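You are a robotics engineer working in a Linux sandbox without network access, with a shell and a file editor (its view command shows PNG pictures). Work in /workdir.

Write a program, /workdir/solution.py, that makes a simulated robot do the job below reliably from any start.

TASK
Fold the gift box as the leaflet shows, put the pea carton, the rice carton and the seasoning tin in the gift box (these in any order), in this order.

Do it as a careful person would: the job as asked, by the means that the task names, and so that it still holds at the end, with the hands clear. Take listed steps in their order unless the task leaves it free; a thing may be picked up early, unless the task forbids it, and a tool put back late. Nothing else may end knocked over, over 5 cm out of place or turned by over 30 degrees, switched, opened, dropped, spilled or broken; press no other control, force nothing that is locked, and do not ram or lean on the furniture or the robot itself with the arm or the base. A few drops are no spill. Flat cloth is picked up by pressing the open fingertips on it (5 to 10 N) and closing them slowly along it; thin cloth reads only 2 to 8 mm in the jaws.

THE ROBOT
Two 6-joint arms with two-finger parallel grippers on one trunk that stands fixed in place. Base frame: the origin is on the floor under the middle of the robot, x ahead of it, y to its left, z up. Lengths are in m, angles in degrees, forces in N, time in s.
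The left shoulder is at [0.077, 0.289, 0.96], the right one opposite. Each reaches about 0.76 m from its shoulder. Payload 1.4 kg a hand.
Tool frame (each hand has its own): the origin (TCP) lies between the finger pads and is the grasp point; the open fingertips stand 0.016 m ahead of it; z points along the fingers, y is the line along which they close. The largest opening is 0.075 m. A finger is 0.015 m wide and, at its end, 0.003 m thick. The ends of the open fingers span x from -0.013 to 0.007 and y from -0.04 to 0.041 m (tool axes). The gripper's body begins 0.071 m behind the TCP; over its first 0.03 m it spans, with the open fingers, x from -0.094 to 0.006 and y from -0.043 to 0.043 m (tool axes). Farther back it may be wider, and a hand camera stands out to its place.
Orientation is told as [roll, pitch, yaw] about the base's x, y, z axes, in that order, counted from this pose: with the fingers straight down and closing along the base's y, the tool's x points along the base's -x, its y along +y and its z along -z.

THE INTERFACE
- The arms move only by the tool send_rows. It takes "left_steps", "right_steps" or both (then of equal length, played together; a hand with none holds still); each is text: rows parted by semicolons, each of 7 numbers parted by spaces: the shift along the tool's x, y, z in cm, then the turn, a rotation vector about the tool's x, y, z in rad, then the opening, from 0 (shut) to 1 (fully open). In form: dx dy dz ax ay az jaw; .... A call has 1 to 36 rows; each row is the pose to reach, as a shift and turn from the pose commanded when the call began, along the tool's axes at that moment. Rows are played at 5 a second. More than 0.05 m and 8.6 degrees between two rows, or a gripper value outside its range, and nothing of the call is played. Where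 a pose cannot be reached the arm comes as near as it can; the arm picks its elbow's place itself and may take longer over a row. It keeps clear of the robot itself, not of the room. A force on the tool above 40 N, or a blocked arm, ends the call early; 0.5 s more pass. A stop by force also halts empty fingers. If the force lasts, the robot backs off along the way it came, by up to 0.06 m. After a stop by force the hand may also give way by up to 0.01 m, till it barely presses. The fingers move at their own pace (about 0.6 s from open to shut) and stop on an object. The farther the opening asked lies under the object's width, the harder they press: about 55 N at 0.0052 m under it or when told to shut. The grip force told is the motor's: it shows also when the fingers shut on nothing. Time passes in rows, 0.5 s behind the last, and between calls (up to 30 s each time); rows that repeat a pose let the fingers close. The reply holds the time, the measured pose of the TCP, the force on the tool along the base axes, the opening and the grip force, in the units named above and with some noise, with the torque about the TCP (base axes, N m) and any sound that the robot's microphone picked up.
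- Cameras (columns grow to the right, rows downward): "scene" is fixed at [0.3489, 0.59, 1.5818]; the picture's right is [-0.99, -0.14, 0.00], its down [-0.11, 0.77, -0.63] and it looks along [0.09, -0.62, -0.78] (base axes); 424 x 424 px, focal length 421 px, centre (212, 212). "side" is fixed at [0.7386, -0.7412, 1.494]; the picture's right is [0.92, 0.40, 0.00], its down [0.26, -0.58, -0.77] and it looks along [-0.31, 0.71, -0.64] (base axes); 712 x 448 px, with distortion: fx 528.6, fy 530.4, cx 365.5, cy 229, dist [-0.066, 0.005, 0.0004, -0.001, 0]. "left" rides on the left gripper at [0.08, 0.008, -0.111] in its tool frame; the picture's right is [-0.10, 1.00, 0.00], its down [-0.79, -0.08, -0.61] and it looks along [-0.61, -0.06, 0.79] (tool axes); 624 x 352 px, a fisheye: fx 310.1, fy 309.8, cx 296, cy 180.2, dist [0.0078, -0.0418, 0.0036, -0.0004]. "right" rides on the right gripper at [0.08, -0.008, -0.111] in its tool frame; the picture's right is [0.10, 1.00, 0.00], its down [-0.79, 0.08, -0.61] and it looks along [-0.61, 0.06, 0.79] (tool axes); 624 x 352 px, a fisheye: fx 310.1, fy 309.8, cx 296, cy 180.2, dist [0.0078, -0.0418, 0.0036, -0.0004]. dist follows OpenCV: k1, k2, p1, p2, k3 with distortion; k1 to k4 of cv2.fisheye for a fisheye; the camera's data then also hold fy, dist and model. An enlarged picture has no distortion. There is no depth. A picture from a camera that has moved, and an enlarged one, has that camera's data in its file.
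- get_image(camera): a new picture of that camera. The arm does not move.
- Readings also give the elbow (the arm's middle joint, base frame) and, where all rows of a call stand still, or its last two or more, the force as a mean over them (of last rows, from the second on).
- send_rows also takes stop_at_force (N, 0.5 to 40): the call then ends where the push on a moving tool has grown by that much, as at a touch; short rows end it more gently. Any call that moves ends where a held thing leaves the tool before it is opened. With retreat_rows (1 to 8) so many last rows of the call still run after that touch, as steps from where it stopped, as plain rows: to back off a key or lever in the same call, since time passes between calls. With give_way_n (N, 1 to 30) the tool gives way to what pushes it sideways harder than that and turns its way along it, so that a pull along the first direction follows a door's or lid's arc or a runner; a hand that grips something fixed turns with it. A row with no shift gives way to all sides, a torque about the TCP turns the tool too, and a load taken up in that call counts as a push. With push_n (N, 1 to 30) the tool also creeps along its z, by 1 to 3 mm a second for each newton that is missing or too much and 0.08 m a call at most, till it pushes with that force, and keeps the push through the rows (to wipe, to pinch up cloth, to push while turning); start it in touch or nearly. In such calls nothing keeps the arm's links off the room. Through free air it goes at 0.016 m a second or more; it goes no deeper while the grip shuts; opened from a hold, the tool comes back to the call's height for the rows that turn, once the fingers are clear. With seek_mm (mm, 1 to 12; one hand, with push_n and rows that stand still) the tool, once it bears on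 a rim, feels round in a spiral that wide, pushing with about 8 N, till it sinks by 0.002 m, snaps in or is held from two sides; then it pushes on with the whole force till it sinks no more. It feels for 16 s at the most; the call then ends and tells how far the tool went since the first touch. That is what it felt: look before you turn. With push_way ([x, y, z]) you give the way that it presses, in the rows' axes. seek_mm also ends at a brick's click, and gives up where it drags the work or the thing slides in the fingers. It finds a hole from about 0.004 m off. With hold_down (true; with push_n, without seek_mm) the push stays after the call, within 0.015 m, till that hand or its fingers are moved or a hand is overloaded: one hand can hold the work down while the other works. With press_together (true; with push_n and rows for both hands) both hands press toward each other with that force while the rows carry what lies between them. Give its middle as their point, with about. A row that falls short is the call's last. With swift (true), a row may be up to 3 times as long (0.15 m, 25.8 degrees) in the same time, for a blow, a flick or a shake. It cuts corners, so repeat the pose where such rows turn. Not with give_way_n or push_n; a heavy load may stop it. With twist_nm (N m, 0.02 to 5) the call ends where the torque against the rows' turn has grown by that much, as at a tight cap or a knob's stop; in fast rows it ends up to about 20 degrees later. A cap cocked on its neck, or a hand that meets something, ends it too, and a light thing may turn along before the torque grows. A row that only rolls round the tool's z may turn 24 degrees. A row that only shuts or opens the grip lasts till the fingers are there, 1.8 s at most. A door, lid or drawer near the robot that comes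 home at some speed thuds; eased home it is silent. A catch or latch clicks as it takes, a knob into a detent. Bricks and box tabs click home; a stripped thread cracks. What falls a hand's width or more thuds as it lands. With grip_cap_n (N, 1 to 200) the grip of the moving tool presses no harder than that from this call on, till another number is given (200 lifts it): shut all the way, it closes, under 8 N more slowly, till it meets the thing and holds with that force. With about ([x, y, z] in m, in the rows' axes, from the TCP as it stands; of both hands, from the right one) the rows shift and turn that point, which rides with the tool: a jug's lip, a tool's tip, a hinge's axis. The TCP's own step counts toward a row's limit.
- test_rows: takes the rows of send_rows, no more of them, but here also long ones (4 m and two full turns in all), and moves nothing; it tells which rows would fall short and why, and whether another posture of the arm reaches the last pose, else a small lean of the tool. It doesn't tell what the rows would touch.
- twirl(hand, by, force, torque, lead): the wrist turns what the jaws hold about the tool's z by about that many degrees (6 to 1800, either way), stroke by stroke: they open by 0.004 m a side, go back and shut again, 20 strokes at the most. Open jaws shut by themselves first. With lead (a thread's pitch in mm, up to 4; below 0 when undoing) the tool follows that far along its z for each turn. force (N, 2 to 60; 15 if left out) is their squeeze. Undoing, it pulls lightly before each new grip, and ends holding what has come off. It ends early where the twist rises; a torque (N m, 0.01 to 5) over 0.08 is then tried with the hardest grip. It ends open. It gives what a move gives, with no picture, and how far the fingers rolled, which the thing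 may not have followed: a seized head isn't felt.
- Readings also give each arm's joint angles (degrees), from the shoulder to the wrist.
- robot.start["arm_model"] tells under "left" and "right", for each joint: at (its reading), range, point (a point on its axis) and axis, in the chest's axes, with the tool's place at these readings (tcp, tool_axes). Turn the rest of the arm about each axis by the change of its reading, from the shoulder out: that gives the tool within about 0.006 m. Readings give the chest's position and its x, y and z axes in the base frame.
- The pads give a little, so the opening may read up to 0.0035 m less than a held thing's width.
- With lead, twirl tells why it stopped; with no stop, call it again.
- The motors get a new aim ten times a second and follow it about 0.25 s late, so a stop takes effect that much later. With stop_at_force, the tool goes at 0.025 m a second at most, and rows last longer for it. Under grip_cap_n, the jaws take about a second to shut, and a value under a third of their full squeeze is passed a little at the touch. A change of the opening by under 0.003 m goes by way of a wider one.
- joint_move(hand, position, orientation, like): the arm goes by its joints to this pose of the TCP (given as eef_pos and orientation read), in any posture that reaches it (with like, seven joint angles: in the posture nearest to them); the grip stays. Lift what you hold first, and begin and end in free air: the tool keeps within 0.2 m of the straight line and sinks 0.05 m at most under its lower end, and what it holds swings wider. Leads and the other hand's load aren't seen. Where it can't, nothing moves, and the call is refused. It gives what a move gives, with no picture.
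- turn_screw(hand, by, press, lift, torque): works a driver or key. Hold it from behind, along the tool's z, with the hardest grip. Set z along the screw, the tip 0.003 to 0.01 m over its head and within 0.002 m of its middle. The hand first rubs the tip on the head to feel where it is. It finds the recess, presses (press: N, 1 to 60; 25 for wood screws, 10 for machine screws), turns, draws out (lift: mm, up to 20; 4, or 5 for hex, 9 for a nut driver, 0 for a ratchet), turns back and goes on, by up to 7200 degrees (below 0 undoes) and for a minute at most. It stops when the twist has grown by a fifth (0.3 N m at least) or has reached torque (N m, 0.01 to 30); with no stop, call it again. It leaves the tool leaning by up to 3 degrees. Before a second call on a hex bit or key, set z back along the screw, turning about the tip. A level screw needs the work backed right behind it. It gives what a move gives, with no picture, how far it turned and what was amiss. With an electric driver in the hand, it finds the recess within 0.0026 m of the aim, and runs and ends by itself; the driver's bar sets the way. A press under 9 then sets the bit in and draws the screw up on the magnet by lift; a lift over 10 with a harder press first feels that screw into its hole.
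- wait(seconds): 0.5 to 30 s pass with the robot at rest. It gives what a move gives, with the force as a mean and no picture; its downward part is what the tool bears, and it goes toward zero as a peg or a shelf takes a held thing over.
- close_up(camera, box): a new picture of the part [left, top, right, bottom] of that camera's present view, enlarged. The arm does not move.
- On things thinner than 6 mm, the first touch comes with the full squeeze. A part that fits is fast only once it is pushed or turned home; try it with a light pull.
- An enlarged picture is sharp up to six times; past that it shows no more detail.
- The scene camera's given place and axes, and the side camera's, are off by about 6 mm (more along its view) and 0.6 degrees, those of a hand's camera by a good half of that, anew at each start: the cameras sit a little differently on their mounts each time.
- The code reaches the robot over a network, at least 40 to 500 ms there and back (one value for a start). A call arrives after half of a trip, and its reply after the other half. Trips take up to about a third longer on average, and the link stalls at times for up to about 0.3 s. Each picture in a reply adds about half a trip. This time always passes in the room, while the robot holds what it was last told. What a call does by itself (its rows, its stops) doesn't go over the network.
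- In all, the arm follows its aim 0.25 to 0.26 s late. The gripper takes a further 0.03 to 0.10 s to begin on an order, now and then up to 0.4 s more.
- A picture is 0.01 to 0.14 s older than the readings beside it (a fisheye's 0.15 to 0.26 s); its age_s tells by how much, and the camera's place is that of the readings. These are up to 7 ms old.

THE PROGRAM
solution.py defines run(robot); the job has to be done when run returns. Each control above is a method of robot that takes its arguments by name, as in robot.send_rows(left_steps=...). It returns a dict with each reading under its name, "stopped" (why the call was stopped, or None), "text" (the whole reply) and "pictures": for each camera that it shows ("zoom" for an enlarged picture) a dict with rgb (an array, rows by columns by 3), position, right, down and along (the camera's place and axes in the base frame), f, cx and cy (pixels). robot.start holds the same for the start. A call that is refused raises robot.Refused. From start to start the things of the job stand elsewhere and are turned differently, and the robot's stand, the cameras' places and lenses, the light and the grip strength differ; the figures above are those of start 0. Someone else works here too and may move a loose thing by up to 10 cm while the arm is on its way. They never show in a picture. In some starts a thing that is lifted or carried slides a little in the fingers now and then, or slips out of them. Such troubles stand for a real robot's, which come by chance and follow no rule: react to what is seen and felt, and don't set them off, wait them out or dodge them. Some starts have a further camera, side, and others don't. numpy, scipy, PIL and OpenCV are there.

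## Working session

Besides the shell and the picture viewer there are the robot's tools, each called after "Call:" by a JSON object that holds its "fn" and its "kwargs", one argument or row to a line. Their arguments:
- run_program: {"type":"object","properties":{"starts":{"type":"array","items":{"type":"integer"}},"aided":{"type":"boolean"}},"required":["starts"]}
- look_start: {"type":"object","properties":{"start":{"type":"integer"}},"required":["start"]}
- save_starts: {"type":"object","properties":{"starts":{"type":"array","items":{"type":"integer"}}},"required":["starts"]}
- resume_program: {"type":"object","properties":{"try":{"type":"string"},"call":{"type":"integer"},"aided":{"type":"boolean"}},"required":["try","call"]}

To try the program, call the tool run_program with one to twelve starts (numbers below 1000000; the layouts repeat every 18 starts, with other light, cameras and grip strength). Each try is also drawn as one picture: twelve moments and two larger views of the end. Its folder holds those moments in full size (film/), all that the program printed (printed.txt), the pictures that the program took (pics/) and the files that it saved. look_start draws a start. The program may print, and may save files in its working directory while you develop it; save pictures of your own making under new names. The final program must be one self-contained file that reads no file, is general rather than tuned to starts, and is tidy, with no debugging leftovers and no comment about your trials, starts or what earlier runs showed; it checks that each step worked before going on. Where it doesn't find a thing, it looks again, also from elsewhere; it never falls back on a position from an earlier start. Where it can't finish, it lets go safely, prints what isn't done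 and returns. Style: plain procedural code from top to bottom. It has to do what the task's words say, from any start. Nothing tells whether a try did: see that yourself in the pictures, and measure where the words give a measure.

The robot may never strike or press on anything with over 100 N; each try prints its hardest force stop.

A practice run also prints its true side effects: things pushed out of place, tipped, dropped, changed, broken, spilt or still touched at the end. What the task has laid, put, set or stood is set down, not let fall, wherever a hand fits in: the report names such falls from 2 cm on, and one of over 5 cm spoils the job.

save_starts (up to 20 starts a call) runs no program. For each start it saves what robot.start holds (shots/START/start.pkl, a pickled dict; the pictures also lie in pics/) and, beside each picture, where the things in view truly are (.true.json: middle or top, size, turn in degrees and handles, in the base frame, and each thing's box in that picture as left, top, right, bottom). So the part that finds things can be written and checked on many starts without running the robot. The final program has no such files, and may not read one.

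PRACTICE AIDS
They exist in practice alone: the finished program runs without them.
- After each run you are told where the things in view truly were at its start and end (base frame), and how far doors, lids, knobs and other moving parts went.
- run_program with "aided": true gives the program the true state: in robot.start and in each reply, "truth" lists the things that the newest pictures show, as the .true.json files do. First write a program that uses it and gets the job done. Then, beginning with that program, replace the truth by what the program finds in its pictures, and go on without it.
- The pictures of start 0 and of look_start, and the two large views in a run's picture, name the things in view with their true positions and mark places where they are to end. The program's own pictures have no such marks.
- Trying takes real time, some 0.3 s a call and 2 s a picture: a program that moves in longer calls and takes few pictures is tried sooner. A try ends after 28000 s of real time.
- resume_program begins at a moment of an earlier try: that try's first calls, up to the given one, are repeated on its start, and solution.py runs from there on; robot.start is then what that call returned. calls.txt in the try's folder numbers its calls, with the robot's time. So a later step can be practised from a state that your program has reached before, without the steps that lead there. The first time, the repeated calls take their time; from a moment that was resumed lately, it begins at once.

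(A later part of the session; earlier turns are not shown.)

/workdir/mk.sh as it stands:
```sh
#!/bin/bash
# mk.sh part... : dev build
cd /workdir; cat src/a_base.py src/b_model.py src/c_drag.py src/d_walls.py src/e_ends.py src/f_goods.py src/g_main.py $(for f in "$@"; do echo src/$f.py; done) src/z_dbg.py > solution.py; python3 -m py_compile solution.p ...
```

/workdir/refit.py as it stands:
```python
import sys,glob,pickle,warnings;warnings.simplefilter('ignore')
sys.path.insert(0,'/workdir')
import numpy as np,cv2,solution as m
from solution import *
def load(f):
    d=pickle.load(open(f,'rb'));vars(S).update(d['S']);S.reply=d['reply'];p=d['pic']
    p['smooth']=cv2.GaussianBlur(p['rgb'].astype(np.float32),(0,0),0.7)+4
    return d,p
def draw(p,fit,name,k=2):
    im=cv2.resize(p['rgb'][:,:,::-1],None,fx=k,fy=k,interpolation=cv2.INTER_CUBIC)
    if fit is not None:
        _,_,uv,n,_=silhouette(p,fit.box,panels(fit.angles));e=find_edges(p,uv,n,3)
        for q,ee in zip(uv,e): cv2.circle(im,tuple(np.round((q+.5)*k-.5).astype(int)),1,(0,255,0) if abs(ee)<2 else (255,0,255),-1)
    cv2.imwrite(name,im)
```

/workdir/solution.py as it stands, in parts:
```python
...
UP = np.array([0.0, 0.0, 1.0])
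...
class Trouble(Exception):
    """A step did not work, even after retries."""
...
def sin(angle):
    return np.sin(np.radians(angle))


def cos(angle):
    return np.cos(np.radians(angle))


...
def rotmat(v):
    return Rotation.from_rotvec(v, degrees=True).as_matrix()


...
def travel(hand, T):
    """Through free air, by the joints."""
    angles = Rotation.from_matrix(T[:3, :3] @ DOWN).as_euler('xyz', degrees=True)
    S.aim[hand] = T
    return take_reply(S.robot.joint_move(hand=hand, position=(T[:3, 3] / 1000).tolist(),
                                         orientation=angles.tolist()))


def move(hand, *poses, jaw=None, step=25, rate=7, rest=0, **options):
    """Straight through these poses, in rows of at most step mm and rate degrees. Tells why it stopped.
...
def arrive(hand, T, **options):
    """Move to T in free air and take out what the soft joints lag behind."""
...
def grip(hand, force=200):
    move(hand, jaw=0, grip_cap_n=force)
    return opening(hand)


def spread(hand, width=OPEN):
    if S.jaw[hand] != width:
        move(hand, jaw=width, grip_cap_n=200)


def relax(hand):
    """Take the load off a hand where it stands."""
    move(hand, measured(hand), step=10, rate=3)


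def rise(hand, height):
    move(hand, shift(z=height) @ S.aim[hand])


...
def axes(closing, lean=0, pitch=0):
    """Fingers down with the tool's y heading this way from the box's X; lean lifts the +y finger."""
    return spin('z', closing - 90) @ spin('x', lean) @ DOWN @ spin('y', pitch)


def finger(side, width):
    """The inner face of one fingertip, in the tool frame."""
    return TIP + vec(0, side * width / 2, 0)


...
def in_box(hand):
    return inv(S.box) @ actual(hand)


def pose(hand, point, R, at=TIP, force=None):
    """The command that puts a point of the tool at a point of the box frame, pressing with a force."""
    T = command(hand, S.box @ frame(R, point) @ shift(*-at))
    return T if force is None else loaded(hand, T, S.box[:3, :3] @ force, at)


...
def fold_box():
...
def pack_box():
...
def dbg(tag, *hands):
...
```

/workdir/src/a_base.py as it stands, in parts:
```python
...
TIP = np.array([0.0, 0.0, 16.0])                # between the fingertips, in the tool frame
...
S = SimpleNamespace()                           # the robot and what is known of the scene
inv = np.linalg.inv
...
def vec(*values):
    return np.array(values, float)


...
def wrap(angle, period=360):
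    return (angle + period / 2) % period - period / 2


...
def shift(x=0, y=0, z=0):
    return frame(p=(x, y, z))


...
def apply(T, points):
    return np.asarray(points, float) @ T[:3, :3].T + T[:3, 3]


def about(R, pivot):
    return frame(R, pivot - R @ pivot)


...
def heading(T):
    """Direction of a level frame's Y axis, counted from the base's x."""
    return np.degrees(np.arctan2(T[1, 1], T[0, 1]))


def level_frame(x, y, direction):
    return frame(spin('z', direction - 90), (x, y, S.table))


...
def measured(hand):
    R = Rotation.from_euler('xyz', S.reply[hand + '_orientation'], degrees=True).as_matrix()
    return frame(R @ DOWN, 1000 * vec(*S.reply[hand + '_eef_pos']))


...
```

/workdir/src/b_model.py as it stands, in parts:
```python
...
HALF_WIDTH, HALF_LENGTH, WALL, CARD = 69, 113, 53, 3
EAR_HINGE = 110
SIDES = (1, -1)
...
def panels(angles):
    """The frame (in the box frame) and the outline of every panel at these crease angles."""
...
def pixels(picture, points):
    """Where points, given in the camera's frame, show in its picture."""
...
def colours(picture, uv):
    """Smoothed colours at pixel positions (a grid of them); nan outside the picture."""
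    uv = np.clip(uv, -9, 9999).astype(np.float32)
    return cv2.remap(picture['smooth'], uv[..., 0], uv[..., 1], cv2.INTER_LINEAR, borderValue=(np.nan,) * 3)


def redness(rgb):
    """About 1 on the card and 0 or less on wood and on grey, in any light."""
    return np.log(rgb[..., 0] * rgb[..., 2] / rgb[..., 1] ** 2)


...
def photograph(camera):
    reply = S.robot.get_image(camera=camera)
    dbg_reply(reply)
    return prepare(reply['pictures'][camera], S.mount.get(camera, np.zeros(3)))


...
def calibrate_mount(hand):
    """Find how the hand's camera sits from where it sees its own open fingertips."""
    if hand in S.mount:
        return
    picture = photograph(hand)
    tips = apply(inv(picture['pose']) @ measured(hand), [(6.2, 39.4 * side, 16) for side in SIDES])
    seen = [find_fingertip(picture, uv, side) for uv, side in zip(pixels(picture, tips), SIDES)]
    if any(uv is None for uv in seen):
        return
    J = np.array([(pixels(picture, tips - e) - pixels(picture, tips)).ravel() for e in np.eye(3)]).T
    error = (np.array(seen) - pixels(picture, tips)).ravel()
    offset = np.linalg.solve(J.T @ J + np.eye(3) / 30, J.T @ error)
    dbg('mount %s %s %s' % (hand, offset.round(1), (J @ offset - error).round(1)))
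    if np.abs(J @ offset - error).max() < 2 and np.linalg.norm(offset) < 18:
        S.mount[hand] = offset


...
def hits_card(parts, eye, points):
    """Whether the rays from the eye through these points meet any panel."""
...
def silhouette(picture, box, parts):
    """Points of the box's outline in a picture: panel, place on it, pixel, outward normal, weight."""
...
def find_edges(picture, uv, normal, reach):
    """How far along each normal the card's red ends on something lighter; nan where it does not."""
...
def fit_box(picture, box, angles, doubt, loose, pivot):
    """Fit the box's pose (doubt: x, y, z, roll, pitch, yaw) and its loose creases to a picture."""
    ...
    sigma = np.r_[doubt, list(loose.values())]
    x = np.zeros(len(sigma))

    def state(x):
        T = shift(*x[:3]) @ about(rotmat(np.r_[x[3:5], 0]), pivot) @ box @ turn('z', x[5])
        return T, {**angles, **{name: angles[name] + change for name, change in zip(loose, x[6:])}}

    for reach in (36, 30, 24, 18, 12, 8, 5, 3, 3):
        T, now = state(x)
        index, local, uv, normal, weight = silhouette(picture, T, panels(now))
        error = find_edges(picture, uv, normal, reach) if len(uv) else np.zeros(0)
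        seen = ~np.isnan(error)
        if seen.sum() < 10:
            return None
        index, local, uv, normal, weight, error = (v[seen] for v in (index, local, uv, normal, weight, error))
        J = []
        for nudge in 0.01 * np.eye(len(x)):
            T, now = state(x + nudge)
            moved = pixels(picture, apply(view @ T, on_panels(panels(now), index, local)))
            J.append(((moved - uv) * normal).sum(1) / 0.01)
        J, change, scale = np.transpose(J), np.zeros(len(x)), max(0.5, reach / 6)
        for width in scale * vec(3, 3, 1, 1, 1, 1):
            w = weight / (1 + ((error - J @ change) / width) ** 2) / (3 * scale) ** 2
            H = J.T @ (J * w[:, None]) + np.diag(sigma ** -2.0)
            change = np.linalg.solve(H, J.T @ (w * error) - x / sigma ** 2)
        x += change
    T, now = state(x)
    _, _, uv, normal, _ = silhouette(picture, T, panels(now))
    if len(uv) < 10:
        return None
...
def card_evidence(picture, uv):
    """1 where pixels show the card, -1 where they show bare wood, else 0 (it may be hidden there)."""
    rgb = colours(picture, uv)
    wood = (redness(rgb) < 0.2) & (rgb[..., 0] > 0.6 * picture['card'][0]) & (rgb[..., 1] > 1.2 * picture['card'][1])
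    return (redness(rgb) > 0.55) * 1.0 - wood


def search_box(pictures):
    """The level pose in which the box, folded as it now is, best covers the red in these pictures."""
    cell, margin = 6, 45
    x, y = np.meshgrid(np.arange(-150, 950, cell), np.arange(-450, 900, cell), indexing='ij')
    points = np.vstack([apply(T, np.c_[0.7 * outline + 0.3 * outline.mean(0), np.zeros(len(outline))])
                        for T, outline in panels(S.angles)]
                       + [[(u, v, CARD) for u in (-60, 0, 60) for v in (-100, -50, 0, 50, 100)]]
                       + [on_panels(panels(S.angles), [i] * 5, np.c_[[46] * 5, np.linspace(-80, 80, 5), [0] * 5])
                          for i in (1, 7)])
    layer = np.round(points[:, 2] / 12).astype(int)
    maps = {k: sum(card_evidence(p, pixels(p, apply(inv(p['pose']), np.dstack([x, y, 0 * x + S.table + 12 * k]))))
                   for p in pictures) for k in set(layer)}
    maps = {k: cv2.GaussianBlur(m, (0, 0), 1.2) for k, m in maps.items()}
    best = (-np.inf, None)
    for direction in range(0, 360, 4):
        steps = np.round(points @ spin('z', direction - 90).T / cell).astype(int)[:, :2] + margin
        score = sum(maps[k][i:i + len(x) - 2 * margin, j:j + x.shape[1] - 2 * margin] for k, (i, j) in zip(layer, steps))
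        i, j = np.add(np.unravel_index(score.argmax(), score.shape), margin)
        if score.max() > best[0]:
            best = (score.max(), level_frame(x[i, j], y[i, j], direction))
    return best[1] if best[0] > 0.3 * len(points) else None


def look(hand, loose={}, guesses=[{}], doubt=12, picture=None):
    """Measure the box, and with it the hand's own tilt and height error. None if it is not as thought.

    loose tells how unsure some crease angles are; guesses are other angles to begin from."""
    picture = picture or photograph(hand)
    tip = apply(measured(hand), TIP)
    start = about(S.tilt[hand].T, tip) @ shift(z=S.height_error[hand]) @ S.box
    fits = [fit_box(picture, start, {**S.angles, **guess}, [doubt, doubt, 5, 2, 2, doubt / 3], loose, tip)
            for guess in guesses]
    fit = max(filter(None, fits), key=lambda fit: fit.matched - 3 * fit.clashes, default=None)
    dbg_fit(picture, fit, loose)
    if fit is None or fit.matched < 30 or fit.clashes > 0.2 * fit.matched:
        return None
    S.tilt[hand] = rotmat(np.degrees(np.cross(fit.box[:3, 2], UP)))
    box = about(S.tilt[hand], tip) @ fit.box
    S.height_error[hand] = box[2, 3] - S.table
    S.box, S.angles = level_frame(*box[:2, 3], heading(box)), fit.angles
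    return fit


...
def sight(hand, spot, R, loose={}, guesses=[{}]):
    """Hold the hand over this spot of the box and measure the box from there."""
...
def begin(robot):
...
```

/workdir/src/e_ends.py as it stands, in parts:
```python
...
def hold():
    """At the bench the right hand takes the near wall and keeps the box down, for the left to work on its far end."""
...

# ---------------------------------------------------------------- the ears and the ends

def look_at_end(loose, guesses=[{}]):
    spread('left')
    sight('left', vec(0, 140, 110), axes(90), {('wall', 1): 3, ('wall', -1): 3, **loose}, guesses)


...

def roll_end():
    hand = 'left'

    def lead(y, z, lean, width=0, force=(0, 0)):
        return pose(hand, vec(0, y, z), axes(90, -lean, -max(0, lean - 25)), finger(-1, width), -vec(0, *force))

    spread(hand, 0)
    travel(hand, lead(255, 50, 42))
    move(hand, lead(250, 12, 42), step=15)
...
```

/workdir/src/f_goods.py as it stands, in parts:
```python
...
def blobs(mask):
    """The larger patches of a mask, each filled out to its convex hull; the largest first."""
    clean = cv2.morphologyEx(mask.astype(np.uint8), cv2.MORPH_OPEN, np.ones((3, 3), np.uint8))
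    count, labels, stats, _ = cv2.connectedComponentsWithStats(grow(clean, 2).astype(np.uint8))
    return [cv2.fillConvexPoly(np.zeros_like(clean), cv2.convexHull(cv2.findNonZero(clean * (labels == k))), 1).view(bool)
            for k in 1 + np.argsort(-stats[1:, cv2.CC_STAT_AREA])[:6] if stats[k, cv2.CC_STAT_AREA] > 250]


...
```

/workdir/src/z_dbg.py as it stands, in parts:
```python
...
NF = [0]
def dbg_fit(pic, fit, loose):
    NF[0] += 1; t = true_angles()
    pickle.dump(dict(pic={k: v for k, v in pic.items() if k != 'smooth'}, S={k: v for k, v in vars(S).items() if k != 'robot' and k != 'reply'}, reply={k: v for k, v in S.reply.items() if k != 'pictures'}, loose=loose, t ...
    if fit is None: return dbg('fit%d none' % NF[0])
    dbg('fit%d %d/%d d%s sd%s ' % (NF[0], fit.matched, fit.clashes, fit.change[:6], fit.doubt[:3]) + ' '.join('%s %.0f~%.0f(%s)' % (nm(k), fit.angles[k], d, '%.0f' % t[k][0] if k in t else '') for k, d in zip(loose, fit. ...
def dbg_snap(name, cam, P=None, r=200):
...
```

View /workdir/v/m.png

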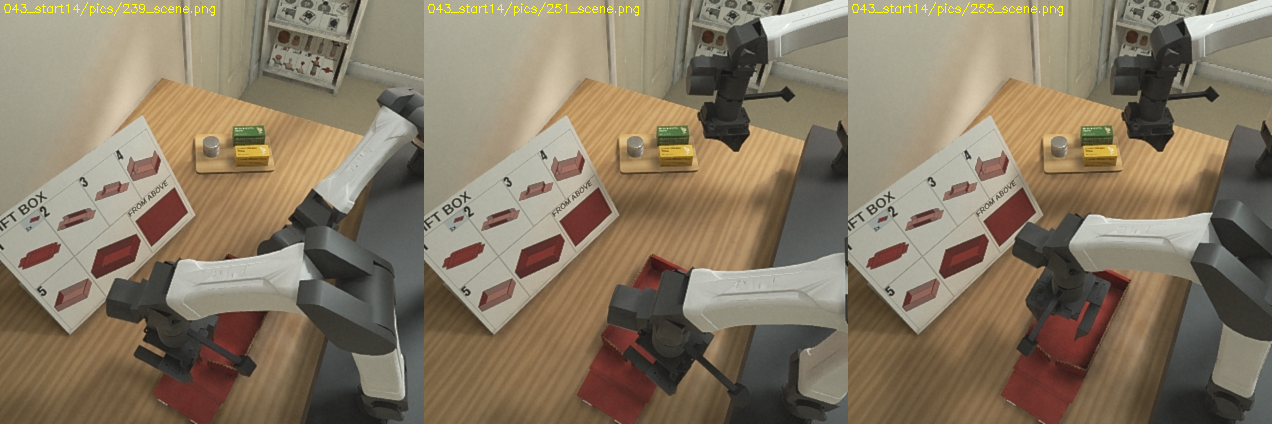

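```bash
cd /workdir && cp -r src src_ctx5 && python3 - <<'E'
import re
s=open('src/b_model.py').read()
s=s.replace('''    T, now = state(x)
    _, _, uv, normal, _ = silhouette(picture, T, panels(now))
    if len(uv) < 10:
        return None
    matched = np.abs(find_edges(picture, uv, normal, 3)) < 2
    inside, outside = card_evidence(picture, uv + normal * vec(-3, 4)[:, None, None])
    return SimpleNamespace(box=T, angles=now, change=x, doubt=np.sqrt(np.diag(inv(H))), matched=matched.sum(),
                           clashes=(~matched & ((inside < 0) | (outside > 0))).sum())
''','''    T, now = state(x)
    return SimpleNamespace(box=T, angles=now, matched=(abs(error) < 2).sum(), misfit=misfit(picture, T, panels(now)),
                           change=x, doubt=np.sqrt(np.diag(inv(H))))


def misfit(picture, box, parts):
    """The area that shows card where the model has none, or wood where it has some, as a share of the card."""
    view = inv(picture['pose']) @ box
    x, y = np.meshgrid(np.arange(-140, 141, 4.3), np.arange(-240, 241, 4.3))
    ground = np.dstack([x, y, 0 * x])
    shown = card_evidence(picture, pixels(picture, apply(view, ground))).ravel()
    covered = hits_card(parts, inv(view)[:3, 3], ground.reshape(-1, 3))
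    return (shown == np.where(covered, -1, 1)).sum() / ((shown == 1).sum() + 1)
''')
s=s.replace('''    rgb = colours(picture, uv)
    wood = (redness(rgb) < 0.2) & (rgb[..., 0] > 0.6 * picture['card'][0]) & (rgb[..., 1] > 1.2 * picture['card'][1])
    return (redness(rgb) > 0.55) * 1.0 - wood
''','''    rgb = colours(picture, uv)
    red, green, blue = np.moveaxis(rgb / picture['card'], -1, 0)
    return (redness(rgb) > 0.55) * 1.0 - ((redness(rgb) < 0.2) & (green > 1.2) & (red > 0.58 * blue))
''')
s=s.replace("for direction in range(0, 360, 4):","for direction in heading(S.box) + np.arange(-88, 90, 4):")
s=s.replace('''    fit = max(filter(None, fits), key=lambda fit: fit.matched - 3 * fit.clashes, default=None)
    dbg_fit(picture, fit, loose)
    if fit is None or fit.matched < 30 or fit.clashes > 0.2 * fit.matched:''','''    fit = min(filter(None, fits), key=lambda fit: fit.misfit, default=None)
    dbg_fit(picture, fit, loose)
    if fit is None or fit.matched < 30 or fit.misfit > 0.07:''')
s=s.replace('''    picture = photograph(hand)
    box = search_box([picture] + [photograph(camera) for camera in S.fixed_cameras])
    if box is None:
        return None
    S.box = level_frame(*box[:2, 3], heading(S.box) + wrap(heading(box) - heading(S.box), 180))
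    return look(hand, loose, guesses, 20, picture)
''','''    picture = photograph(hand)
    box = search_box([picture] + [photograph(camera) for camera in S.fixed_cameras])
    return None if box is None else look(hand, loose, guesses, picture, box)
''')
s=s.replace("def look(hand, loose={}, guesses=[{}], doubt=12, picture=None):","def look(hand, loose={}, guesses=[{}], picture=None, near=None):")
s=s.replace('''@ shift(z=S.height_error[hand]) @ S.box
    fits = [fit_box(picture, start, {**S.angles, **guess}, [doubt, doubt, 5, 2, 2, doubt / 3], loose, tip)
            for guess in guesses]''','''@ shift(z=S.height_error[hand]) @ (S.box if near is None else near)
    fits = [fit_box(picture, start, {**S.angles, **guess}, [15, 15, 5, 2, 2, 5], loose, tip) for guess in guesses]''')
open('src/b_model.py','w').write(s)
s=open('src/z_dbg.py').read()
s=s.replace("'fit%d %d/%d d%s sd%s ' % (NF[0], fit.matched, fit.clashes,","'fit%d %d/%.3f d%s sd%s ' % (NF[0], fit.matched, fit.misfit,")
open('src/z_dbg.py','w').write(s)
E
./mk.sh state x2; cat > t14.py <<'E'
from refit import *
import json,time
# misfit with true angles vs wrong ones
for f in sorted(glob.glob('runs/0[2-4]*/fit*.pkl')):
    d,p=load(f)
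    if d['fit'] is None or 'card' not in p: continue
    t={k:v[0] for k,v in d['truth'].items()}
    h='left' if np.linalg.norm(measured('left')[:3,3]-p['pose'][:3,3])<150 else 'right'
    tip=apply(measured(h),TIP)
    A={**S.angles,**t}
    start = about(S.tilt[h].T, tip) @ shift(z=S.height_error[h]) @ S.box
    t0=time.process_time()
    out=[]
    for g in ({},{('ear',1,1):80 if A['ear',1,1]<40 else 0},{('ear',-1,1):80 if A['ear',-1,1]<40 else 0},{('end',1):50,('top',1):45,('inner',1):56},{('wall',1):30 if A['wall',1]>60 else 85},{('wall',-1):30 if A['wall',-1]>60 else 85}):
        fit=fit_box(p,start,{**A,**g},[15,15,5,2,2,5],{},tip)
        out.append('%3d/%.3f'%(fit.matched,fit.misfit) if fit else '   none  ')
    print(f[5:8],f[-7:-4],h[0],' '.join(out),[round(A[k]) for k in (('wall',1),('wall',-1),('ear',1,1),('ear',-1,1),('end',1))])
E
python3 t14.py | awk 'NR%2==0' | tail -48
```

```text
026 016 l 116/0.004  99/0.028  94/0.026  84/0.032 111/0.014  72/0.132 [72, 0, -1, 1, 0]
026 018 l 101/0.007  81/0.046  89/0.023  70/0.057  80/0.016  82/0.165 [72, 49, -1, 1, 0]
026 020 l 104/0.030  88/0.056  90/0.046  72/0.075  83/0.030  78/0.055 [72, 66, -1, 0, 0]
026 022 l  13/0.230    none    11/0.292  13/0.549  12/0.240  11/0.262 [71, 73, -1, -1, 0]
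027 002 l 108/0.001  89/0.057 108/0.001  90/0.058  51/0.118 108/0.001 [0, 0, 0, 0, 0]
027 004 l  96/0.002  80/0.067  96/0.002  80/0.065  50/0.069  96/0.002 [0, 0, 0, 0, 0]
027 006 l 115/0.002 100/0.038  96/0.064  83/0.092  69/0.192  95/0.056 [0, 0, 0, 0, 0]
027 008 l 113/0.029  96/0.037  95/0.099  73/0.096  89/0.055  94/0.088 [71, 1, -1, 0, 0]
027 010 l  96/0.015  84/0.018  78/0.083  67/0.127  64/0.249  78/0.085 [74, 1, -1, 0, 0]
027 012 l 105/0.035  91/0.039  85/0.107  69/0.164  72/0.239  84/0.118 [76, 1, -1, 0, 0]
027 014 l 100/0.038  89/0.038  83/0.110  68/0.163  54/0.399  84/0.117 [76, 1, -1, 0, 0]
027 016 l  88/0.026  79/0.057  71/0.033  58/0.059  89/0.014  68/0.150 [76, 23, -1, 0, 1]
027 018 l  88/0.033  69/0.073  82/0.035  57/0.115  80/0.024  68/0.152 [75, 74, -1, -1, 0]
027 020 l 100/0.026  80/0.055  87/0.025  57/0.087  82/0.023  78/0.087 [75, 77, -1, -1, 0]
027 022 l  96/0.029  83/0.066  91/0.030  65/0.083  77/0.021  78/0.098 [75, 78, -1, -1, 0]
027 025 r 155/0.013 155/0.013 131/0.028 124/0.023 109/0.137 116/0.057 [76, 77, -1, -1, 0]
027 027 l 139/0.019 131/0.049 139/0.019  98/0.143 100/0.111 102/0.121 [90, 77, 79, -1, 0]
027 029 l 152/0.026 141/0.074 141/0.015 108/0.163 124/0.093 117/0.129 [89, 78, 79, 85, 0]
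028 001 l 152/0.025 144/0.060 149/0.025 111/0.167 114/0.114 103/0.150 [90, 78, 79, 85, 0]
030 001 l 150/0.024 141/0.060 148/0.025 112/0.172 114/0.114 105/0.150 [90, 78, 79, 85, 0]
031 002 l 115/0.009  90/0.028  97/0.069  80/0.087  70/0.232  96/0.054 [34, 0, 0, 0, 1]
031 006 l  97/0.031  89/0.025  81/0.110  73/0.148  63/0.324  81/0.105 [80, 1, -1, 1, 0]
031 010 l 100/0.037  88/0.030  82/0.110  73/0.152  60/0.331  82/0.101 [79, 1, -1, 1, 0]
031 012 l  82/0.014  76/0.042  67/0.016  57/0.043  76/0.011  68/0.178 [79, 23, -1, 1, 0]
031 016 l  97/0.040  80/0.070  91/0.039  56/0.123  77/0.027  80/0.110 [79, 77, -1, -1, 0]
031 020 l  81/0.009  66/0.044  81/0.009  57/0.073  49/0.062  72/0.121 [79, 81, -1, -1, 0]
032 003 l 108/0.023  98/0.022  90/0.103  64/0.138  82/0.220  79/0.108 [88, 1, -20, 0, 0]
033 002 l 120/0.032  88/0.049 114/0.038  74/0.120  86/0.042  95/0.179 [88, 1, -22, 0, 1]
033 004 l  99/0.057  97/0.035  82/0.059  62/0.140  78/0.238  78/0.048 [88, 78, -22, -1, 0]
033 007 l 205/0.024 184/0.045 205/0.024 129/0.135 166/0.135 127/0.148 [91, 87, -1, -20, 0]
033 009 l 136/0.025 127/0.057 136/0.025 106/0.185  94/0.142 111/0.153 [90, 88, 79, 82, 0]
042 001 l 115/0.027  99/0.034 103/0.026  91/0.081  42/0.131  84/0.165 [86, 90, -22, -1, 1]
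042 003 l 132/0.033 110/0.071 132/0.033 105/0.188  81/0.160 132/0.189 [86, 91, -22, -1, 0]
042 005 l  95/0.046  95/0.046  95/0.046  95/0.046  68/0.267  60/0.276 [86, 91, -22, -1, 0]
042 007 l 136/0.035 112/0.059 136/0.035 104/0.191  79/0.178 134/0.202 [90, 91, -22, -1, 0]
042 009 l 136/0.043 110/0.080 136/0.043 109/0.192  91/0.222 135/0.219 [90, 91, -22, -1, 0]
043 002 r 128/0.036 128/0.036 128/0.036 127/0.036 107/0.131  84/0.383 [86, 92, -22, -1, 1]
043 004 l 132/0.052 121/0.114 132/0.052  89/0.228  77/0.145 116/0.209 [86, 88, 81, -1, 0]
043 007 l  11/1.133  11/1.133  11/1.133  11/1.133  21/1.187   8/1.262 [86, 89, 81, 82, 0]
043 009 l  31/0.289  31/0.289  31/0.289  31/0.289  14/0.450  18/0.454 [86, 89, 81, 82, 0]
043 011 l  50/0.335  50/0.335  50/0.335  50/0.335  25/0.482  24/0.522 [86, 89, 81, 82, 0]
043 013 l  39/0.305  39/0.305  39/0.305  39/0.305  16/0.475  22/0.497 [86, 89, 81, 82, 0]
043 015 l  34/0.286  34/0.286  34/0.286  34/0.286  15/0.442  19/0.478 [86, 89, 81, 82, 0]
043 017 l  30/0.283  30/0.283  30/0.283  30/0.283  13/0.438  14/0.467 [86, 89, 81, 82, 0]
043 019 l 117/0.040 117/0.040 117/0.040 117/0.040  82/0.299  71/0.315 [86, 89, 81, 82, 0]
043 021 l 142/0.048 129/0.103 142/0.048  97/0.199  61/0.159 122/0.239 [86, 90, 81, 82, 0]
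043 024 r 130/0.021 131/0.025 133/0.027 131/0.022 111/0.099  83/0.136 [87, 90, 85, 87, 52]
043 026 r 109/0.020 109/0.020 109/0.010 108/0.010 103/0.076  78/0.109 [91, 91, 87, 84, 16]
```

```bash
cd /workdir && python3 - <<'E'
s=open('src/b_model.py').read()
s=s.replace('''    shown = card_evidence(picture, pixels(picture, apply(view, ground))).ravel()
    covered = hits_card(parts, inv(view)[:3, 3], ground.reshape(-1, 3))
    return (shown == np.where(covered, -1, 1)).sum() / ((shown == 1).sum() + 1)
''','''    shown = card_evidence(picture, pixels(picture, apply(view, ground)))
    covered = hits_card(parts, inv(view)[:3, 3], ground.reshape(-1, 3)).reshape(x.shape)
    return solid(shown == np.where(covered, -1, 1)).sum() / ((shown == 1).sum() + 1)


def solid(mask):
    """A mask without its specks and thin lines."""
    return cv2.morphologyEx(mask.astype(np.uint8), cv2.MORPH_OPEN, np.ones((3, 3), np.uint8))
''').replace("np.arange(-140, 141, 4.3), np.arange(-240, 241, 4.3)","np.arange(-140, 141, 4), np.arange(-240, 241, 4)")
s=s.replace("fit = min(filter(None, fits), key=lambda fit: fit.misfit, default=None)","fit = max(filter(None, fits), key=lambda fit: fit.matched * (1 - 5 * fit.misfit), default=None)")
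open('src/b_model.py','w').write(s)
s=open('src/f_goods.py').read()
s=s.replace("    clean = cv2.morphologyEx(mask.astype(np.uint8), cv2.MORPH_OPEN, np.ones((3, 3), np.uint8))\n","    clean = solid(mask)\n")
open('src/f_goods.py','w').write(s)
E
./mk.sh state x2; python3 t14.py | awk 'NR%3==1' | tail -32
```

```text
026 016 l 116/0.000  99/0.022  94/0.014  84/0.019 111/0.003  72/0.089 [72, 0, -1, 1, 0]
026 019 l 104/0.000  87/0.030  90/0.014  72/0.048  80/0.006  84/0.106 [72, 58, -1, 1, 1]
026 022 l  13/0.178    none    11/0.219  13/0.491  12/0.197  11/0.185 [71, 73, -1, -1, 0]
027 003 l 146/0.000 128/0.027 130/0.000 108/0.058  65/0.017 102/0.087 [0, 0, 0, 0, 0]
027 006 l 115/0.000 100/0.022  96/0.055  83/0.061  69/0.179  95/0.037 [0, 0, 0, 0, 0]
027 009 l  85/0.000  85/0.000  68/0.056  61/0.085  69/0.216  13/0.425 [73, 1, -1, 0, 0]
027 012 l 105/0.000  91/0.000  85/0.059  69/0.112  72/0.221  84/0.056 [76, 1, -1, 0, 0]
027 015 l 108/0.000  89/0.026  97/0.009  74/0.047  91/0.008  79/0.055 [76, 1, -1, 0, 0]
027 018 l  88/0.000  69/0.034  82/0.000  57/0.070  80/0.005  68/0.093 [75, 74, -1, -1, 0]
027 021 l  96/0.000  79/0.036  91/0.000  58/0.060  84/0.003  78/0.067 [75, 78, -1, -1, 0]
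027 025 r 155/0.000 155/0.000 131/0.011 124/0.017 109/0.120 116/0.036 [76, 77, -1, -1, 0]
027 028 l 151/0.000 143/0.034 149/0.000 109/0.081 115/0.083 105/0.131 [90, 78, 79, 85, 0]
028 001 l 152/0.000 144/0.033 149/0.000 111/0.091 114/0.086 103/0.127 [90, 78, 79, 85, 0]
031 001 l 116/0.000 103/0.012  98/0.051  80/0.052  72/0.230  96/0.033 [20, 0, 0, 0, 0]
031 006 l  97/0.000  89/0.000  81/0.073  73/0.103  63/0.299  81/0.045 [80, 1, -1, 1, 0]
031 011 l 106/0.000  89/0.027  94/0.011  77/0.042  87/0.007  77/0.074 [79, 1, -1, 1, 0]
031 016 l  97/0.000  80/0.037  91/0.000  56/0.068  77/0.003  80/0.055 [79, 77, -1, -1, 0]
032 001 l 115/0.000 103/0.012  97/0.055  81/0.047  72/0.223  94/0.033 [20, 0, 0, 0, 0]
033 002 l 120/0.000  88/0.004 114/0.000  74/0.084  86/0.028  95/0.100 [88, 1, -22, 0, 1]
033 006 r 172/0.000 172/0.000 143/0.026 142/0.016 130/0.161 125/0.029 [80, 87, -1, -20, 0]
033 009 l 136/0.000 127/0.032 136/0.000 106/0.131  94/0.115 111/0.128 [90, 88, 79, 82, 0]
042 002 r 126/0.000 126/0.000 127/0.000 126/0.000 107/0.086  85/0.379 [86, 92, -22, -1, 0]
042 005 l  95/0.000  95/0.000  95/0.000  95/0.000  68/0.220  60/0.249 [86, 91, -22, -1, 0]
042 008 r 126/0.000 119/0.000 124/0.000 119/0.004 119/0.076  74/0.387 [90, 91, -22, -1, 0]
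043 002 r 128/0.000 128/0.000 128/0.000 127/0.000 107/0.083  84/0.380 [86, 92, -22, -1, 1]
043 005 l 115/0.000  96/0.149 115/0.000 103/0.147 102/0.187 116/0.187 [86, 89, 81, 82, 0]
043 009 l  31/0.229  31/0.229  31/0.229  31/0.229  14/0.384  18/0.406 [86, 89, 81, 82, 0]
043 012 l  51/0.263  51/0.263  51/0.263  51/0.263  26/0.419  25/0.454 [86, 89, 81, 82, 0]
043 015 l  34/0.215  34/0.215  34/0.215  34/0.215  15/0.391  19/0.389 [86, 89, 81, 82, 0]
043 018 l 143/0.000 121/0.015 116/0.028 109/0.043  97/0.193 103/0.162 [86, 89, 81, 82, 0]
043 021 l 142/0.000 129/0.055 142/0.000  97/0.081  61/0.121 122/0.173 [86, 90, 81, 82, 0]
043 025 l 101/0.000 101/0.023 101/0.000 111/0.000  71/0.151  95/0.165 [87, 90, 85, 87, 52]
```

```bash
cd /workdir
python3 - <<'E'
s=open('src/b_model.py').read()
s=s.replace("fit.misfit > 0.07","fit.misfit > 0.04")
open('src/b_model.py','w').write(s)
s=open('src/e_ends.py').read()
s=s.replace("sight('left', vec(0, 140, 110), axes(90), {('wall', 1): 3, ('wall', -1): 3, **loose}, guesses)",
            "sight('left', vec(-30, 125, 130), axes(90), {('wall', 1): 2, **loose}, guesses)")
s=s[:s.index('def roll_end():')]+'''def at_flap(side, y, z, lean, width=0, force=(0, 0)):
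    """The left hand's command with one fingertip (-1 the inner, 1 the outer) here, pushing inward and down."""
    return pose('left', vec(0, y, z), axes(90, -lean, -max(0, lean - 25)), finger(side, width), -vec(0, *force))


def push_upright(side, width, stages):
    """Swing the outer end wall up against the ears; where it stops tells where the end of the box is."""
    move('left', *[at_flap(side, HALF_LENGTH + r * cos(a), r * sin(a), lean, width, (push, 0))
                   for a, r, lean, push in stages], step=10, rest=1)
    dbg('upright', 'left')
    offset = apply(in_box('left'), finger(side, width))[1] - (HALF_LENGTH + (4.5 if side < 0 else 1.5))
    if abs(offset) > 25:
        raise Trouble('the end flap does not come upright')
    S.box = S.box @ shift(y=offset)


def sweep_over(stages):
    """Lead the inner wall round the top of the outer one with the inner finger, the jaws coming astride."""
    move('left', *[at_flap(-1, EAR_HINGE + r * cos(a), 56 + r * sin(a), lean, width, (push * sin(a), -push * cos(a)))
                   for a, r, lean, width, push in stages], jaw=[stage[3] for stage in stages], step=6)
    dbg('swept', 'left')


def lift_flap():
    """Tip the box up to get the shut fingers under the straight flap, raise it and bend it over."""
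    hand = 'left'
    spread(hand, 0)
    travel(hand, at_flap(-1, 255, 50, 42))
    move(hand, at_flap(-1, 250, 12, 42), step=15)
    down, held = measured('right'), S.aim['right']
    move('right', down, shift(z=16) @ about(rotmat(8 * S.box[:3, 0]), apply(down, TIP)) @ down, step=12, rest=1)
    dbg('lifted', hand, 'right')
    move(hand, at_flap(-1, 204, 12, 42), step=12)
    dbg('under', hand, 'right')
    move('right', down, held, step=12)
    dbg('lowered', hand, 'right')
    push_upright(-1, 0, ((20, 80, 42, 2), (35, 72, 40, 2), (50, 62, 35, 3), (70, 50, 22, 4), (84, 42, 10, 7)))
    move(hand, at_flap(-1, 118, 55, 10, force=(4, 0)), at_flap(-1, 114, 75, 12, force=(3, 0)), step=8)
    dbg('up', hand)
    sweep_over(((105, 33, 15, 0, 3), (125, 33, 18, 0, 3.5), (145, 33, 20, 55, 4), (170, 33, 15, 55, 4), *SWEEP_DOWN))


def catch_flap():
    """Take a flap that has been rolled but has sprung open between the jaws."""
    hand, width = 'left', 62
    spread(hand, width)
    start = at_flap(1, 178, 20, 42, width)
    travel(hand, start @ shift(z=-60))
    move(hand, start, step=12)
    push_upright(1, width, ((35, 44, 42, 1), (50, 43, 42, 2), (70, 42, 38, 4), (86, 40, 32, 7)))
    sweep_over(((175, 42, 22, 55, 3), *SWEEP_DOWN))


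def lock_end():
    """Squeeze the double wall low down, and slide the pads down it to take the tabs into their slots."""
    hand = 'left'
    for height in (13, 9, 17):
        move(hand, at_flap(-1, 92, height + 4, 0, 36, (0, 2)), at_flap(-1, 95, height, 0, 30, (0, 2)),
             jaw=[36, 30], step=5, rest=1, grip_cap_n=200)
        dbg('low', hand)
        width = grip(hand)
        dbg('squeezed', hand)
        if not 7 < width < 18:
            raise Trouble('the jaws are not round the double wall')
        S.box = S.box @ shift(y=apply(in_box(hand), TIP)[1] - (HALF_LENGTH + 1.5 - width / 2))
        if width < 11:
            move(hand, at_flap(-1, 109.5, height, 0, force=(0, 24)), jaw=0, step=5, rest=2, grip_cap_n=12)
            dbg('pushed', hand)
            move(hand, rest=4, grip_cap_n=8)
            relax(hand)
        if S.clicks:
            break
    spread(hand, 30)
    dbg('open', hand)
    rise(hand, 90)


def seat_end():
    """Press the top of the double wall with both fingertips, over the tabs."""
    hand, R, at = 'left', axes(0), TIP - vec(3, 0, 0)
    travel(hand, pose(hand, vec(0, 108, 85), R, at))
    arrive(hand, pose(hand, vec(0, 108, 66), R, at), jaw=70)
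    move(hand, *[pose(hand, vec(0, 108, 56), R, at, -UP * force) for force in (4, 10, 16, 20)], step=4, rest=1)
    dbg('top', hand)
    relax(hand)
    rise(hand, 60)


def close_end():
    """Roll the end wall over the ears till both its tabs have clicked home."""
    folds = [(kind, 1) for kind in ('end', 'top', 'inner')]
    shapes = [dict(zip(folds, angles)) for angles in ((0, 0, 0), (45, 10, 5), (50, 45, 55), (90, 87, 93))]
    for tries_left in (3, 2, 1, 0):
        hold()
        look_at_end({fold: 5 for fold in folds}, shapes if S.clicks else shapes[:3])
        if S.angles['end', 1] > 75 and S.clicks >= min(2, tries_left):
            S.angles.update(shapes[-1])
            S.clicks = 0
            return
        if not tries_left:
            raise Trouble('the tabs of an end wall have not clicked home')
        if S.angles['inner', 1] < 30:
            lift_flap()
        else:
            catch_flap()
        S.angles.update({('ear', s, 1): 90 for s in SIDES})
        lock_end()
        if S.clicks:
            seat_end()
'''
s=s.replace('''# ---------------------------------------------------------------- the ears and the ends
''','''# ---------------------------------------------------------------- the ears and the ends

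SWEEP_DOWN = ((195, 33, 8, 52, 4), (220, 35, 0, 46, 4), (235, 38, 0, 40, 3))     # angle, radius, lean, jaws, push

''')
open('src/e_ends.py','w').write(s)
E
cat > src/x4.py <<'E'


def run(robot):
    begin(robot)
    try:
        fold_box()
        pack_box()
    except (Trouble, robot.Refused) as trouble:
        dbg('GAVE UP %s' % trouble)
E
./mk.sh x4; python3 -m pyflakes solution.py 2>/dev/null | head
```

```text
(no output)
```

Call:
{"fn": "run_program", "kwargs": {
  "starts": [1,7,11],
  "aided": true
}}

```text
start 1: the program ran to its end; ended at 35 s after 30 calls; force stops 0; side effects: none; picture: runs/044_start1/film.png
truly, at the start (base frame, m): gift box middle [0.365, 0.141, 0.741], turned -52.0 degrees; pea carton middle [0.45, -0.229, 0.772], turned 82.0 degrees; gift box inside top [0.368, 0.144, 0.743], turned -52.0 degrees; rice carton middle [0.533, -0.24, 0.772], turned 82.0 degrees; seasoning tin middle [0.475, -0.349, 0.772], turned -8.0 degrees; gift box front wall middle [0.289, 0.083, 0.741], turned to 0.0 degrees (shut 90.0, open 0.0); gift box right front ear middle [0.376, -0.028, 0.741], turned to 0.0 degrees (shut 90.0, open 0.0); gift box left front ear middle [0.204, 0.195, 0.741], turned to 0.0 degrees (shut 90.0, open 0.0); gift box right outer wall middle [0.45, 0.03, 0.741], turned to 0.0 degrees (shut 90.0, open 0.0); gift box left outer wall middle [0.28, 0.252, 0.741], turned to 0.0 degrees (shut 90.0, open 0.0); gift box back wall middle [0.441, 0.199, 0.741], turned to 0.0 degrees (shut 90.0, open 0.0); gift box right wall top middle [0.469, 0.006, 0.741], turned to 0.0 degrees (shut 90.0, open 0.0); gift box left wall top middle [0.261, 0.276, 0.741], turned to 0.0 degrees (shut 90.0, open 0.0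); gift box right inner wall middle [0.487, -0.017, 0.741], turned to 0.0 degrees (shut 90.0, open 0.0); gift box right back ear middle [0.526, 0.087, 0.741], turned to 0.0 degrees (shut 90.0, open 0.0); gift box left inner wall middle [0.243, 0.299, 0.741], turned to 0.0 degrees (shut 90.0, open 0.0)
truly, at the end (base frame, m): gift box middle [0.365, 0.141, 0.741], turned -52.0 degrees; pea carton middle [0.45, -0.229, 0.772], turned 82.0 degrees; gift box inside top [0.368, 0.144, 0.743], turned -52.0 degrees; rice carton middle [0.533, -0.24, 0.772], turned 82.0 degrees; seasoning tin middle [0.475, -0.349, 0.772], turned -8.0 degrees; gift box left back ear middle [0.354, 0.31, 0.741], turned to 0.0 degrees (shut 90.0, open 0.0); gift box right front ear middle [0.376, -0.028, 0.741], turned to 0.0 degrees (shut 90.0, open 0.0); gift box left inner wall middle [0.243, 0.299, 0.741], turned to 0.0 degrees (shut 90.0, open 0.0); gift box left wall top middle [0.261, 0.276, 0.741], turned to 0.0 degrees (shut 90.0, open 0.0); gift box left outer wall middle [0.28, 0.252, 0.741], turned to 0.0 degrees (shut 90.0, open 0.0); maple board middle [0.485, -0.282, 0.745], turned -8.0 degrees; gift box right inner wall middle [0.487, -0.017, 0.741], turned to 0.0 degrees (shut 90.0, open 0.0); gift box right wall top middle [0.469, 0.006, 0.741], turned to 0.0 degrees (shut 90.0, open 0.0); gift box right outer wall middle [0.45, 0.03, 0.741], turned to 0.0 degrees (shut 90.0, open 0.0); gift box back wall middle [0.441, 0.199, 0.741], turned to 0.0 degrees (shut 90.0, open 0.0); gift box front wall middle [0.289, 0.083, 0.741], turned to 0.0 degrees (shut 90.0, open 0.0)
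truly, parts that move: gift box front wall turns from 90 (shut) to 0 (open) degrees: 0 at the start, 0 to 0 on the way, 0 at the end; gift box right front ear turns from 90 (shut) to 0 (open) degrees: 0 at the start, 0 to 0 on the way, 0 at the end; gift box left front ear turns from 90 (shut) to 0 (open) degrees: 0 at the start, 0 to 0 on the way, 0 at the end; gift box right outer wall turns from 90 (shut) to 0 (open) degrees: 0 at the start, 0 to 0 on the way, 0 at the end; gift box left outer wall turns from 90 (shut) to 0 (open) degrees: 0 at the start, 0 to 0 on the way, 0 at the end; gift box back wall turns from 90 (shut) to 0 (open) degrees: 0 at the start, 0 to 0 on the way, 0 at the end; gift box right wall top turns from 90 (shut) to 0 (open) degrees: 0 at the start, 0 to 0 on the way, 0 at the end; gift box left wall top turns from 90 (shut) to 0 (open) degrees: 0 at the start, 0 to 0 on the way, 0 at the end

start 7: the program ran to its end; ended at 87 s after 72 calls; force stops 0; side effects: none; picture: runs/044_start7/film.png
truly, at the start (base frame, m): gift box middle [0.446, 0.097, 0.741], turned 69.0 degrees; pea carton middle [0.464, -0.302, 0.772], turned -176.0 degrees; gift box inside top [0.442, 0.098, 0.743], turned 69.0 degrees; rice carton middle [0.458, -0.219, 0.772], turned -176.0 degrees; seasoning tin middle [0.577, -0.252, 0.772], turned 94.0 degrees; gift box left back ear middle [0.307, 0.0, 0.741], turned to 0.0 degrees (shut 90.0, open 0.0); gift box back wall middle [0.357, 0.132, 0.741], turned to 0.0 degrees (shut 90.0, open 0.0); gift box left outer wall middle [0.395, -0.034, 0.741], turned to 0.0 degrees (shut 90.0, open 0.0); gift box left wall top middle [0.384, -0.061, 0.741], turned to 0.0 degrees (shut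 90.0, open 0.0); gift box left inner wall middle [0.374, -0.089, 0.741], turned to 0.0 degrees (shut 90.0, open 0.0); gift box right back ear middle [0.409, 0.262, 0.741], turned to 0.0 degrees (shut 90.0, open 0.0); gift box left front ear middle [0.483, -0.069, 0.741], turned to 0.0 degrees (shut 90.0, open 0.0); gift box front wall middle [0.535, 0.062, 0.741], turned to 0.0 degrees (shut 90.0, open 0.0); gift box right outer wall middle [0.497, 0.227, 0.741], turned to 0.0 degrees (shut 90.0, open 0.0); gift box right wall top middle [0.508, 0.255, 0.741], turned to 0.0 degrees (shut 90.0, open 0.0); gift box right inner wall middle [0.519, 0.282, 0.741], turned to 0.0 degrees (shut 90.0, open 0.0)
truly, at the end (base frame, m): gift box middle [0.362, 0.292, 0.741], turned 7.0 degrees; pea carton middle [0.464, -0.302, 0.772], turned -176.0 degrees; gift box inside top [0.362, 0.296, 0.743], turned 7.0 degrees; rice carton middle [0.458, -0.219, 0.772], turned -176.0 degrees; seasoning tin middle [0.577, -0.252, 0.772], turned 94.0 degrees; gift box back wall middle [0.352, 0.387, 0.742], turned to 0.0 degrees (shut 90.0, open 0.0); gift box left back ear middle [0.212, 0.369, 0.742], turned to -0.0 degrees (shut 90.0, open 0.0); gift box right back ear middle [0.492, 0.401, 0.742], turned to 0.2 degrees (shut 90.0, open 0.0); gift box left outer wall middle [0.223, 0.276, 0.741], turned to -0.4 degrees (shut 90.0, open 0.0); maple board middle [0.509, -0.257, 0.745], turned 94.0 degrees; gift box right outer wall middle [0.502, 0.308, 0.742], turned to 0.7 degrees (shut 90.0, open 0.0); gift box left wall top middle [0.194, 0.272, 0.741], turned to 0.0 degrees (shut 90.0, open 0.0); gift box front wall middle [0.373, 0.198, 0.749], turned to 16.1 degrees (shut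 90.0, open 0.0); gift box right wall top middle [0.531, 0.311, 0.742], turned to 0.0 degrees (shut 90.0, open 0.0); gift box left inner wall middle [0.165, 0.269, 0.741], turned to 0.0 degrees (shut 90.0, open 0.0); gift box right inner wall middle [0.56, 0.314, 0.743], turned to -0.0 degrees (shut 90.0, open 0.0)
truly, parts that move: gift box left back ear turns from 90 (shut) to 0 (open) degrees: 0 at the start, 0 to 0 on the way, -0 at the end; gift box back wall turns from 90 (shut) to 0 (open) degrees: 0 at the start, -0.2 to 0.1 on the way, 0 at the end; gift box left outer wall turns from 90 (shut) to 0 (open) degrees: 0 at the start, -0.4 to 0 on the way, -0.4 at the end; gift box left wall top turns from 90 (shut) to 0 (open) degrees: 0 at the start, 0 to 0 on the way, 0 at the end; gift box left inner wall turns from 90 (shut) to 0 (open) degrees: 0 at the start, 0 to 0 on the way, 0 at the end; gift box right back ear turns from 90 (shut) to 0 (open) degrees: 0 at the start, -0.5 to 0.2 on the way, 0.2 at the end; gift box left front ear turns from 90 (shut) to 0 (open) degrees: 0 at the start, 0 to 0 on the way, 0 at the end; gift box front wall turns from 90 (shut) to 0 (open) degrees: 0 at the start, 0 to 49.2 on the way, 16.1 at the end

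start 11: the program ran to its end; ended at 78 s after 61 calls; force stops 0; side effects: none; picture: runs/044_start11/film.png
truly, at the start (base frame, m): gift box middle [0.455, 0.202, 0.741], turned -99.0 degrees; pea carton middle [0.445, -0.312, 0.772], turned 178.0 degrees; gift box inside top [0.459, 0.201, 0.743], turned -99.0 degrees; rice carton middle [0.448, -0.228, 0.772], turned 178.0 degrees; seasoning tin middle [0.562, -0.274, 0.772], turned 88.0 degrees; gift box right front ear middle [0.34, 0.077, 0.741], turned to 0.0 degrees (shut 90.0, open 0.0); gift box front wall middle [0.36, 0.216, 0.741], turned to 0.0 degrees (shut 90.0, open 0.0); gift box right outer wall middle [0.433, 0.063, 0.741], turned to 0.0 degrees (shut 90.0, open 0.0); gift box right wall top middle [0.429, 0.034, 0.741], turned to 0.0 degrees (shut 90.0, open 0.0); gift box right inner wall middle [0.424, 0.005, 0.741], turned to 0.0 degrees (shut 90.0, open 0.0); gift box left front ear middle [0.383, 0.355, 0.741], turned to 0.0 degrees (shut 90.0, open 0.0); gift box right back ear middle [0.527, 0.048, 0.741], turned to 0.0 degrees (shut 90.0, open 0.0); gift box back wall middle [0.549, 0.187, 0.741], turned to 0.0 degrees (shut 90.0, open 0.0); gift box left outer wall middle [0.476, 0.34, 0.741], turned to 0.0 degrees (shut 90.0, open 0.0); gift box left wall top middle [0.48, 0.37, 0.741], turned to 0.0 degrees (shut 90.0, open 0.0); maple board middle [0.494, -0.272, 0.745], turned 88.0 degrees
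truly, at the end (base frame, m): gift box middle [0.387, 0.306, 0.741], turned -168.0 degrees; pea carton middle [0.445, -0.312, 0.772], turned 178.0 degrees; gift box inside top [0.388, 0.302, 0.743], turned -168.0 degrees; rice carton middle [0.448, -0.228, 0.772], turned 178.0 degrees; seasoning tin middle [0.562, -0.274, 0.772], turned 88.0 degrees; gift box front wall middle [0.367, 0.399, 0.742], turned to 0.0 degrees (shut 90.0, open 0.0); gift box right front ear middle [0.229, 0.368, 0.742], turned to 0.1 degrees (shut 90.0, open 0.0); gift box left front ear middle [0.504, 0.428, 0.742], turned to -0.0 degrees (shut 90.0, open 0.0); gift box right outer wall middle [0.25, 0.276, 0.742], turned to 0.5 degrees (shut 90.0, open 0.0); maple board middle [0.494, -0.272, 0.745], turned 88.0 degrees; gift box right wall top middle [0.221, 0.27, 0.742], turned to 0.0 degrees (shut 90.0, open 0.0); gift box right inner wall middle [0.192, 0.263, 0.742], turned to 0.0 degrees (shut 90.0, open 0.0); gift box left outer wall middle [0.524, 0.336, 0.742], turned to 0.1 degrees (shut 90.0, open 0.0); gift box back wall middle [0.407, 0.214, 0.751], turned to 20.8 degrees (shut 90.0, open 0.0); gift box left wall top middle [0.553, 0.342, 0.742], turned to -0.0 degrees (shut 90.0, open 0.0); gift box right back ear middle [0.269, 0.185, 0.75], turned to 0.1 degrees (shut 90.0, open 0.0)
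truly, parts that move: gift box right front ear turns from 90 (shut) to 0 (open) degrees: 0 at the start, 0 to 0.1 on the way, 0.1 at the end; gift box front wall turns from 90 (shut) to 0 (open) degrees: 0 at the start, 0 to 0.1 on the way, 0 at the end; gift box right outer wall turns from 90 (shut) to 0 (open) degrees: 0 at the start, 0 to 0.5 on the way, 0.5 at the end; gift box right wall top turns from 90 (shut) to 0 (open) degrees: 0 at the start, 0 to 0 on the way, 0 at the end; gift box right inner wall turns from 90 (shut) to 0 (open) degrees: 0 at the start, 0 to 0 on the way, 0 at the end; gift box left front ear turns from 90 (shut) to 0 (open) degrees: 0 at the start, -0.1 to 0 on the way, -0 at the end; gift box right back ear turns from 90 (shut) to 0 (open) degrees: 0 at the start, 0 to 0.1 on the way, 0.1 at the end; gift box back wall turns from 90 (shut) to 0 (open) degrees: 0 at the start, 0 to 50.7 on the way, 20.8 at the end
```

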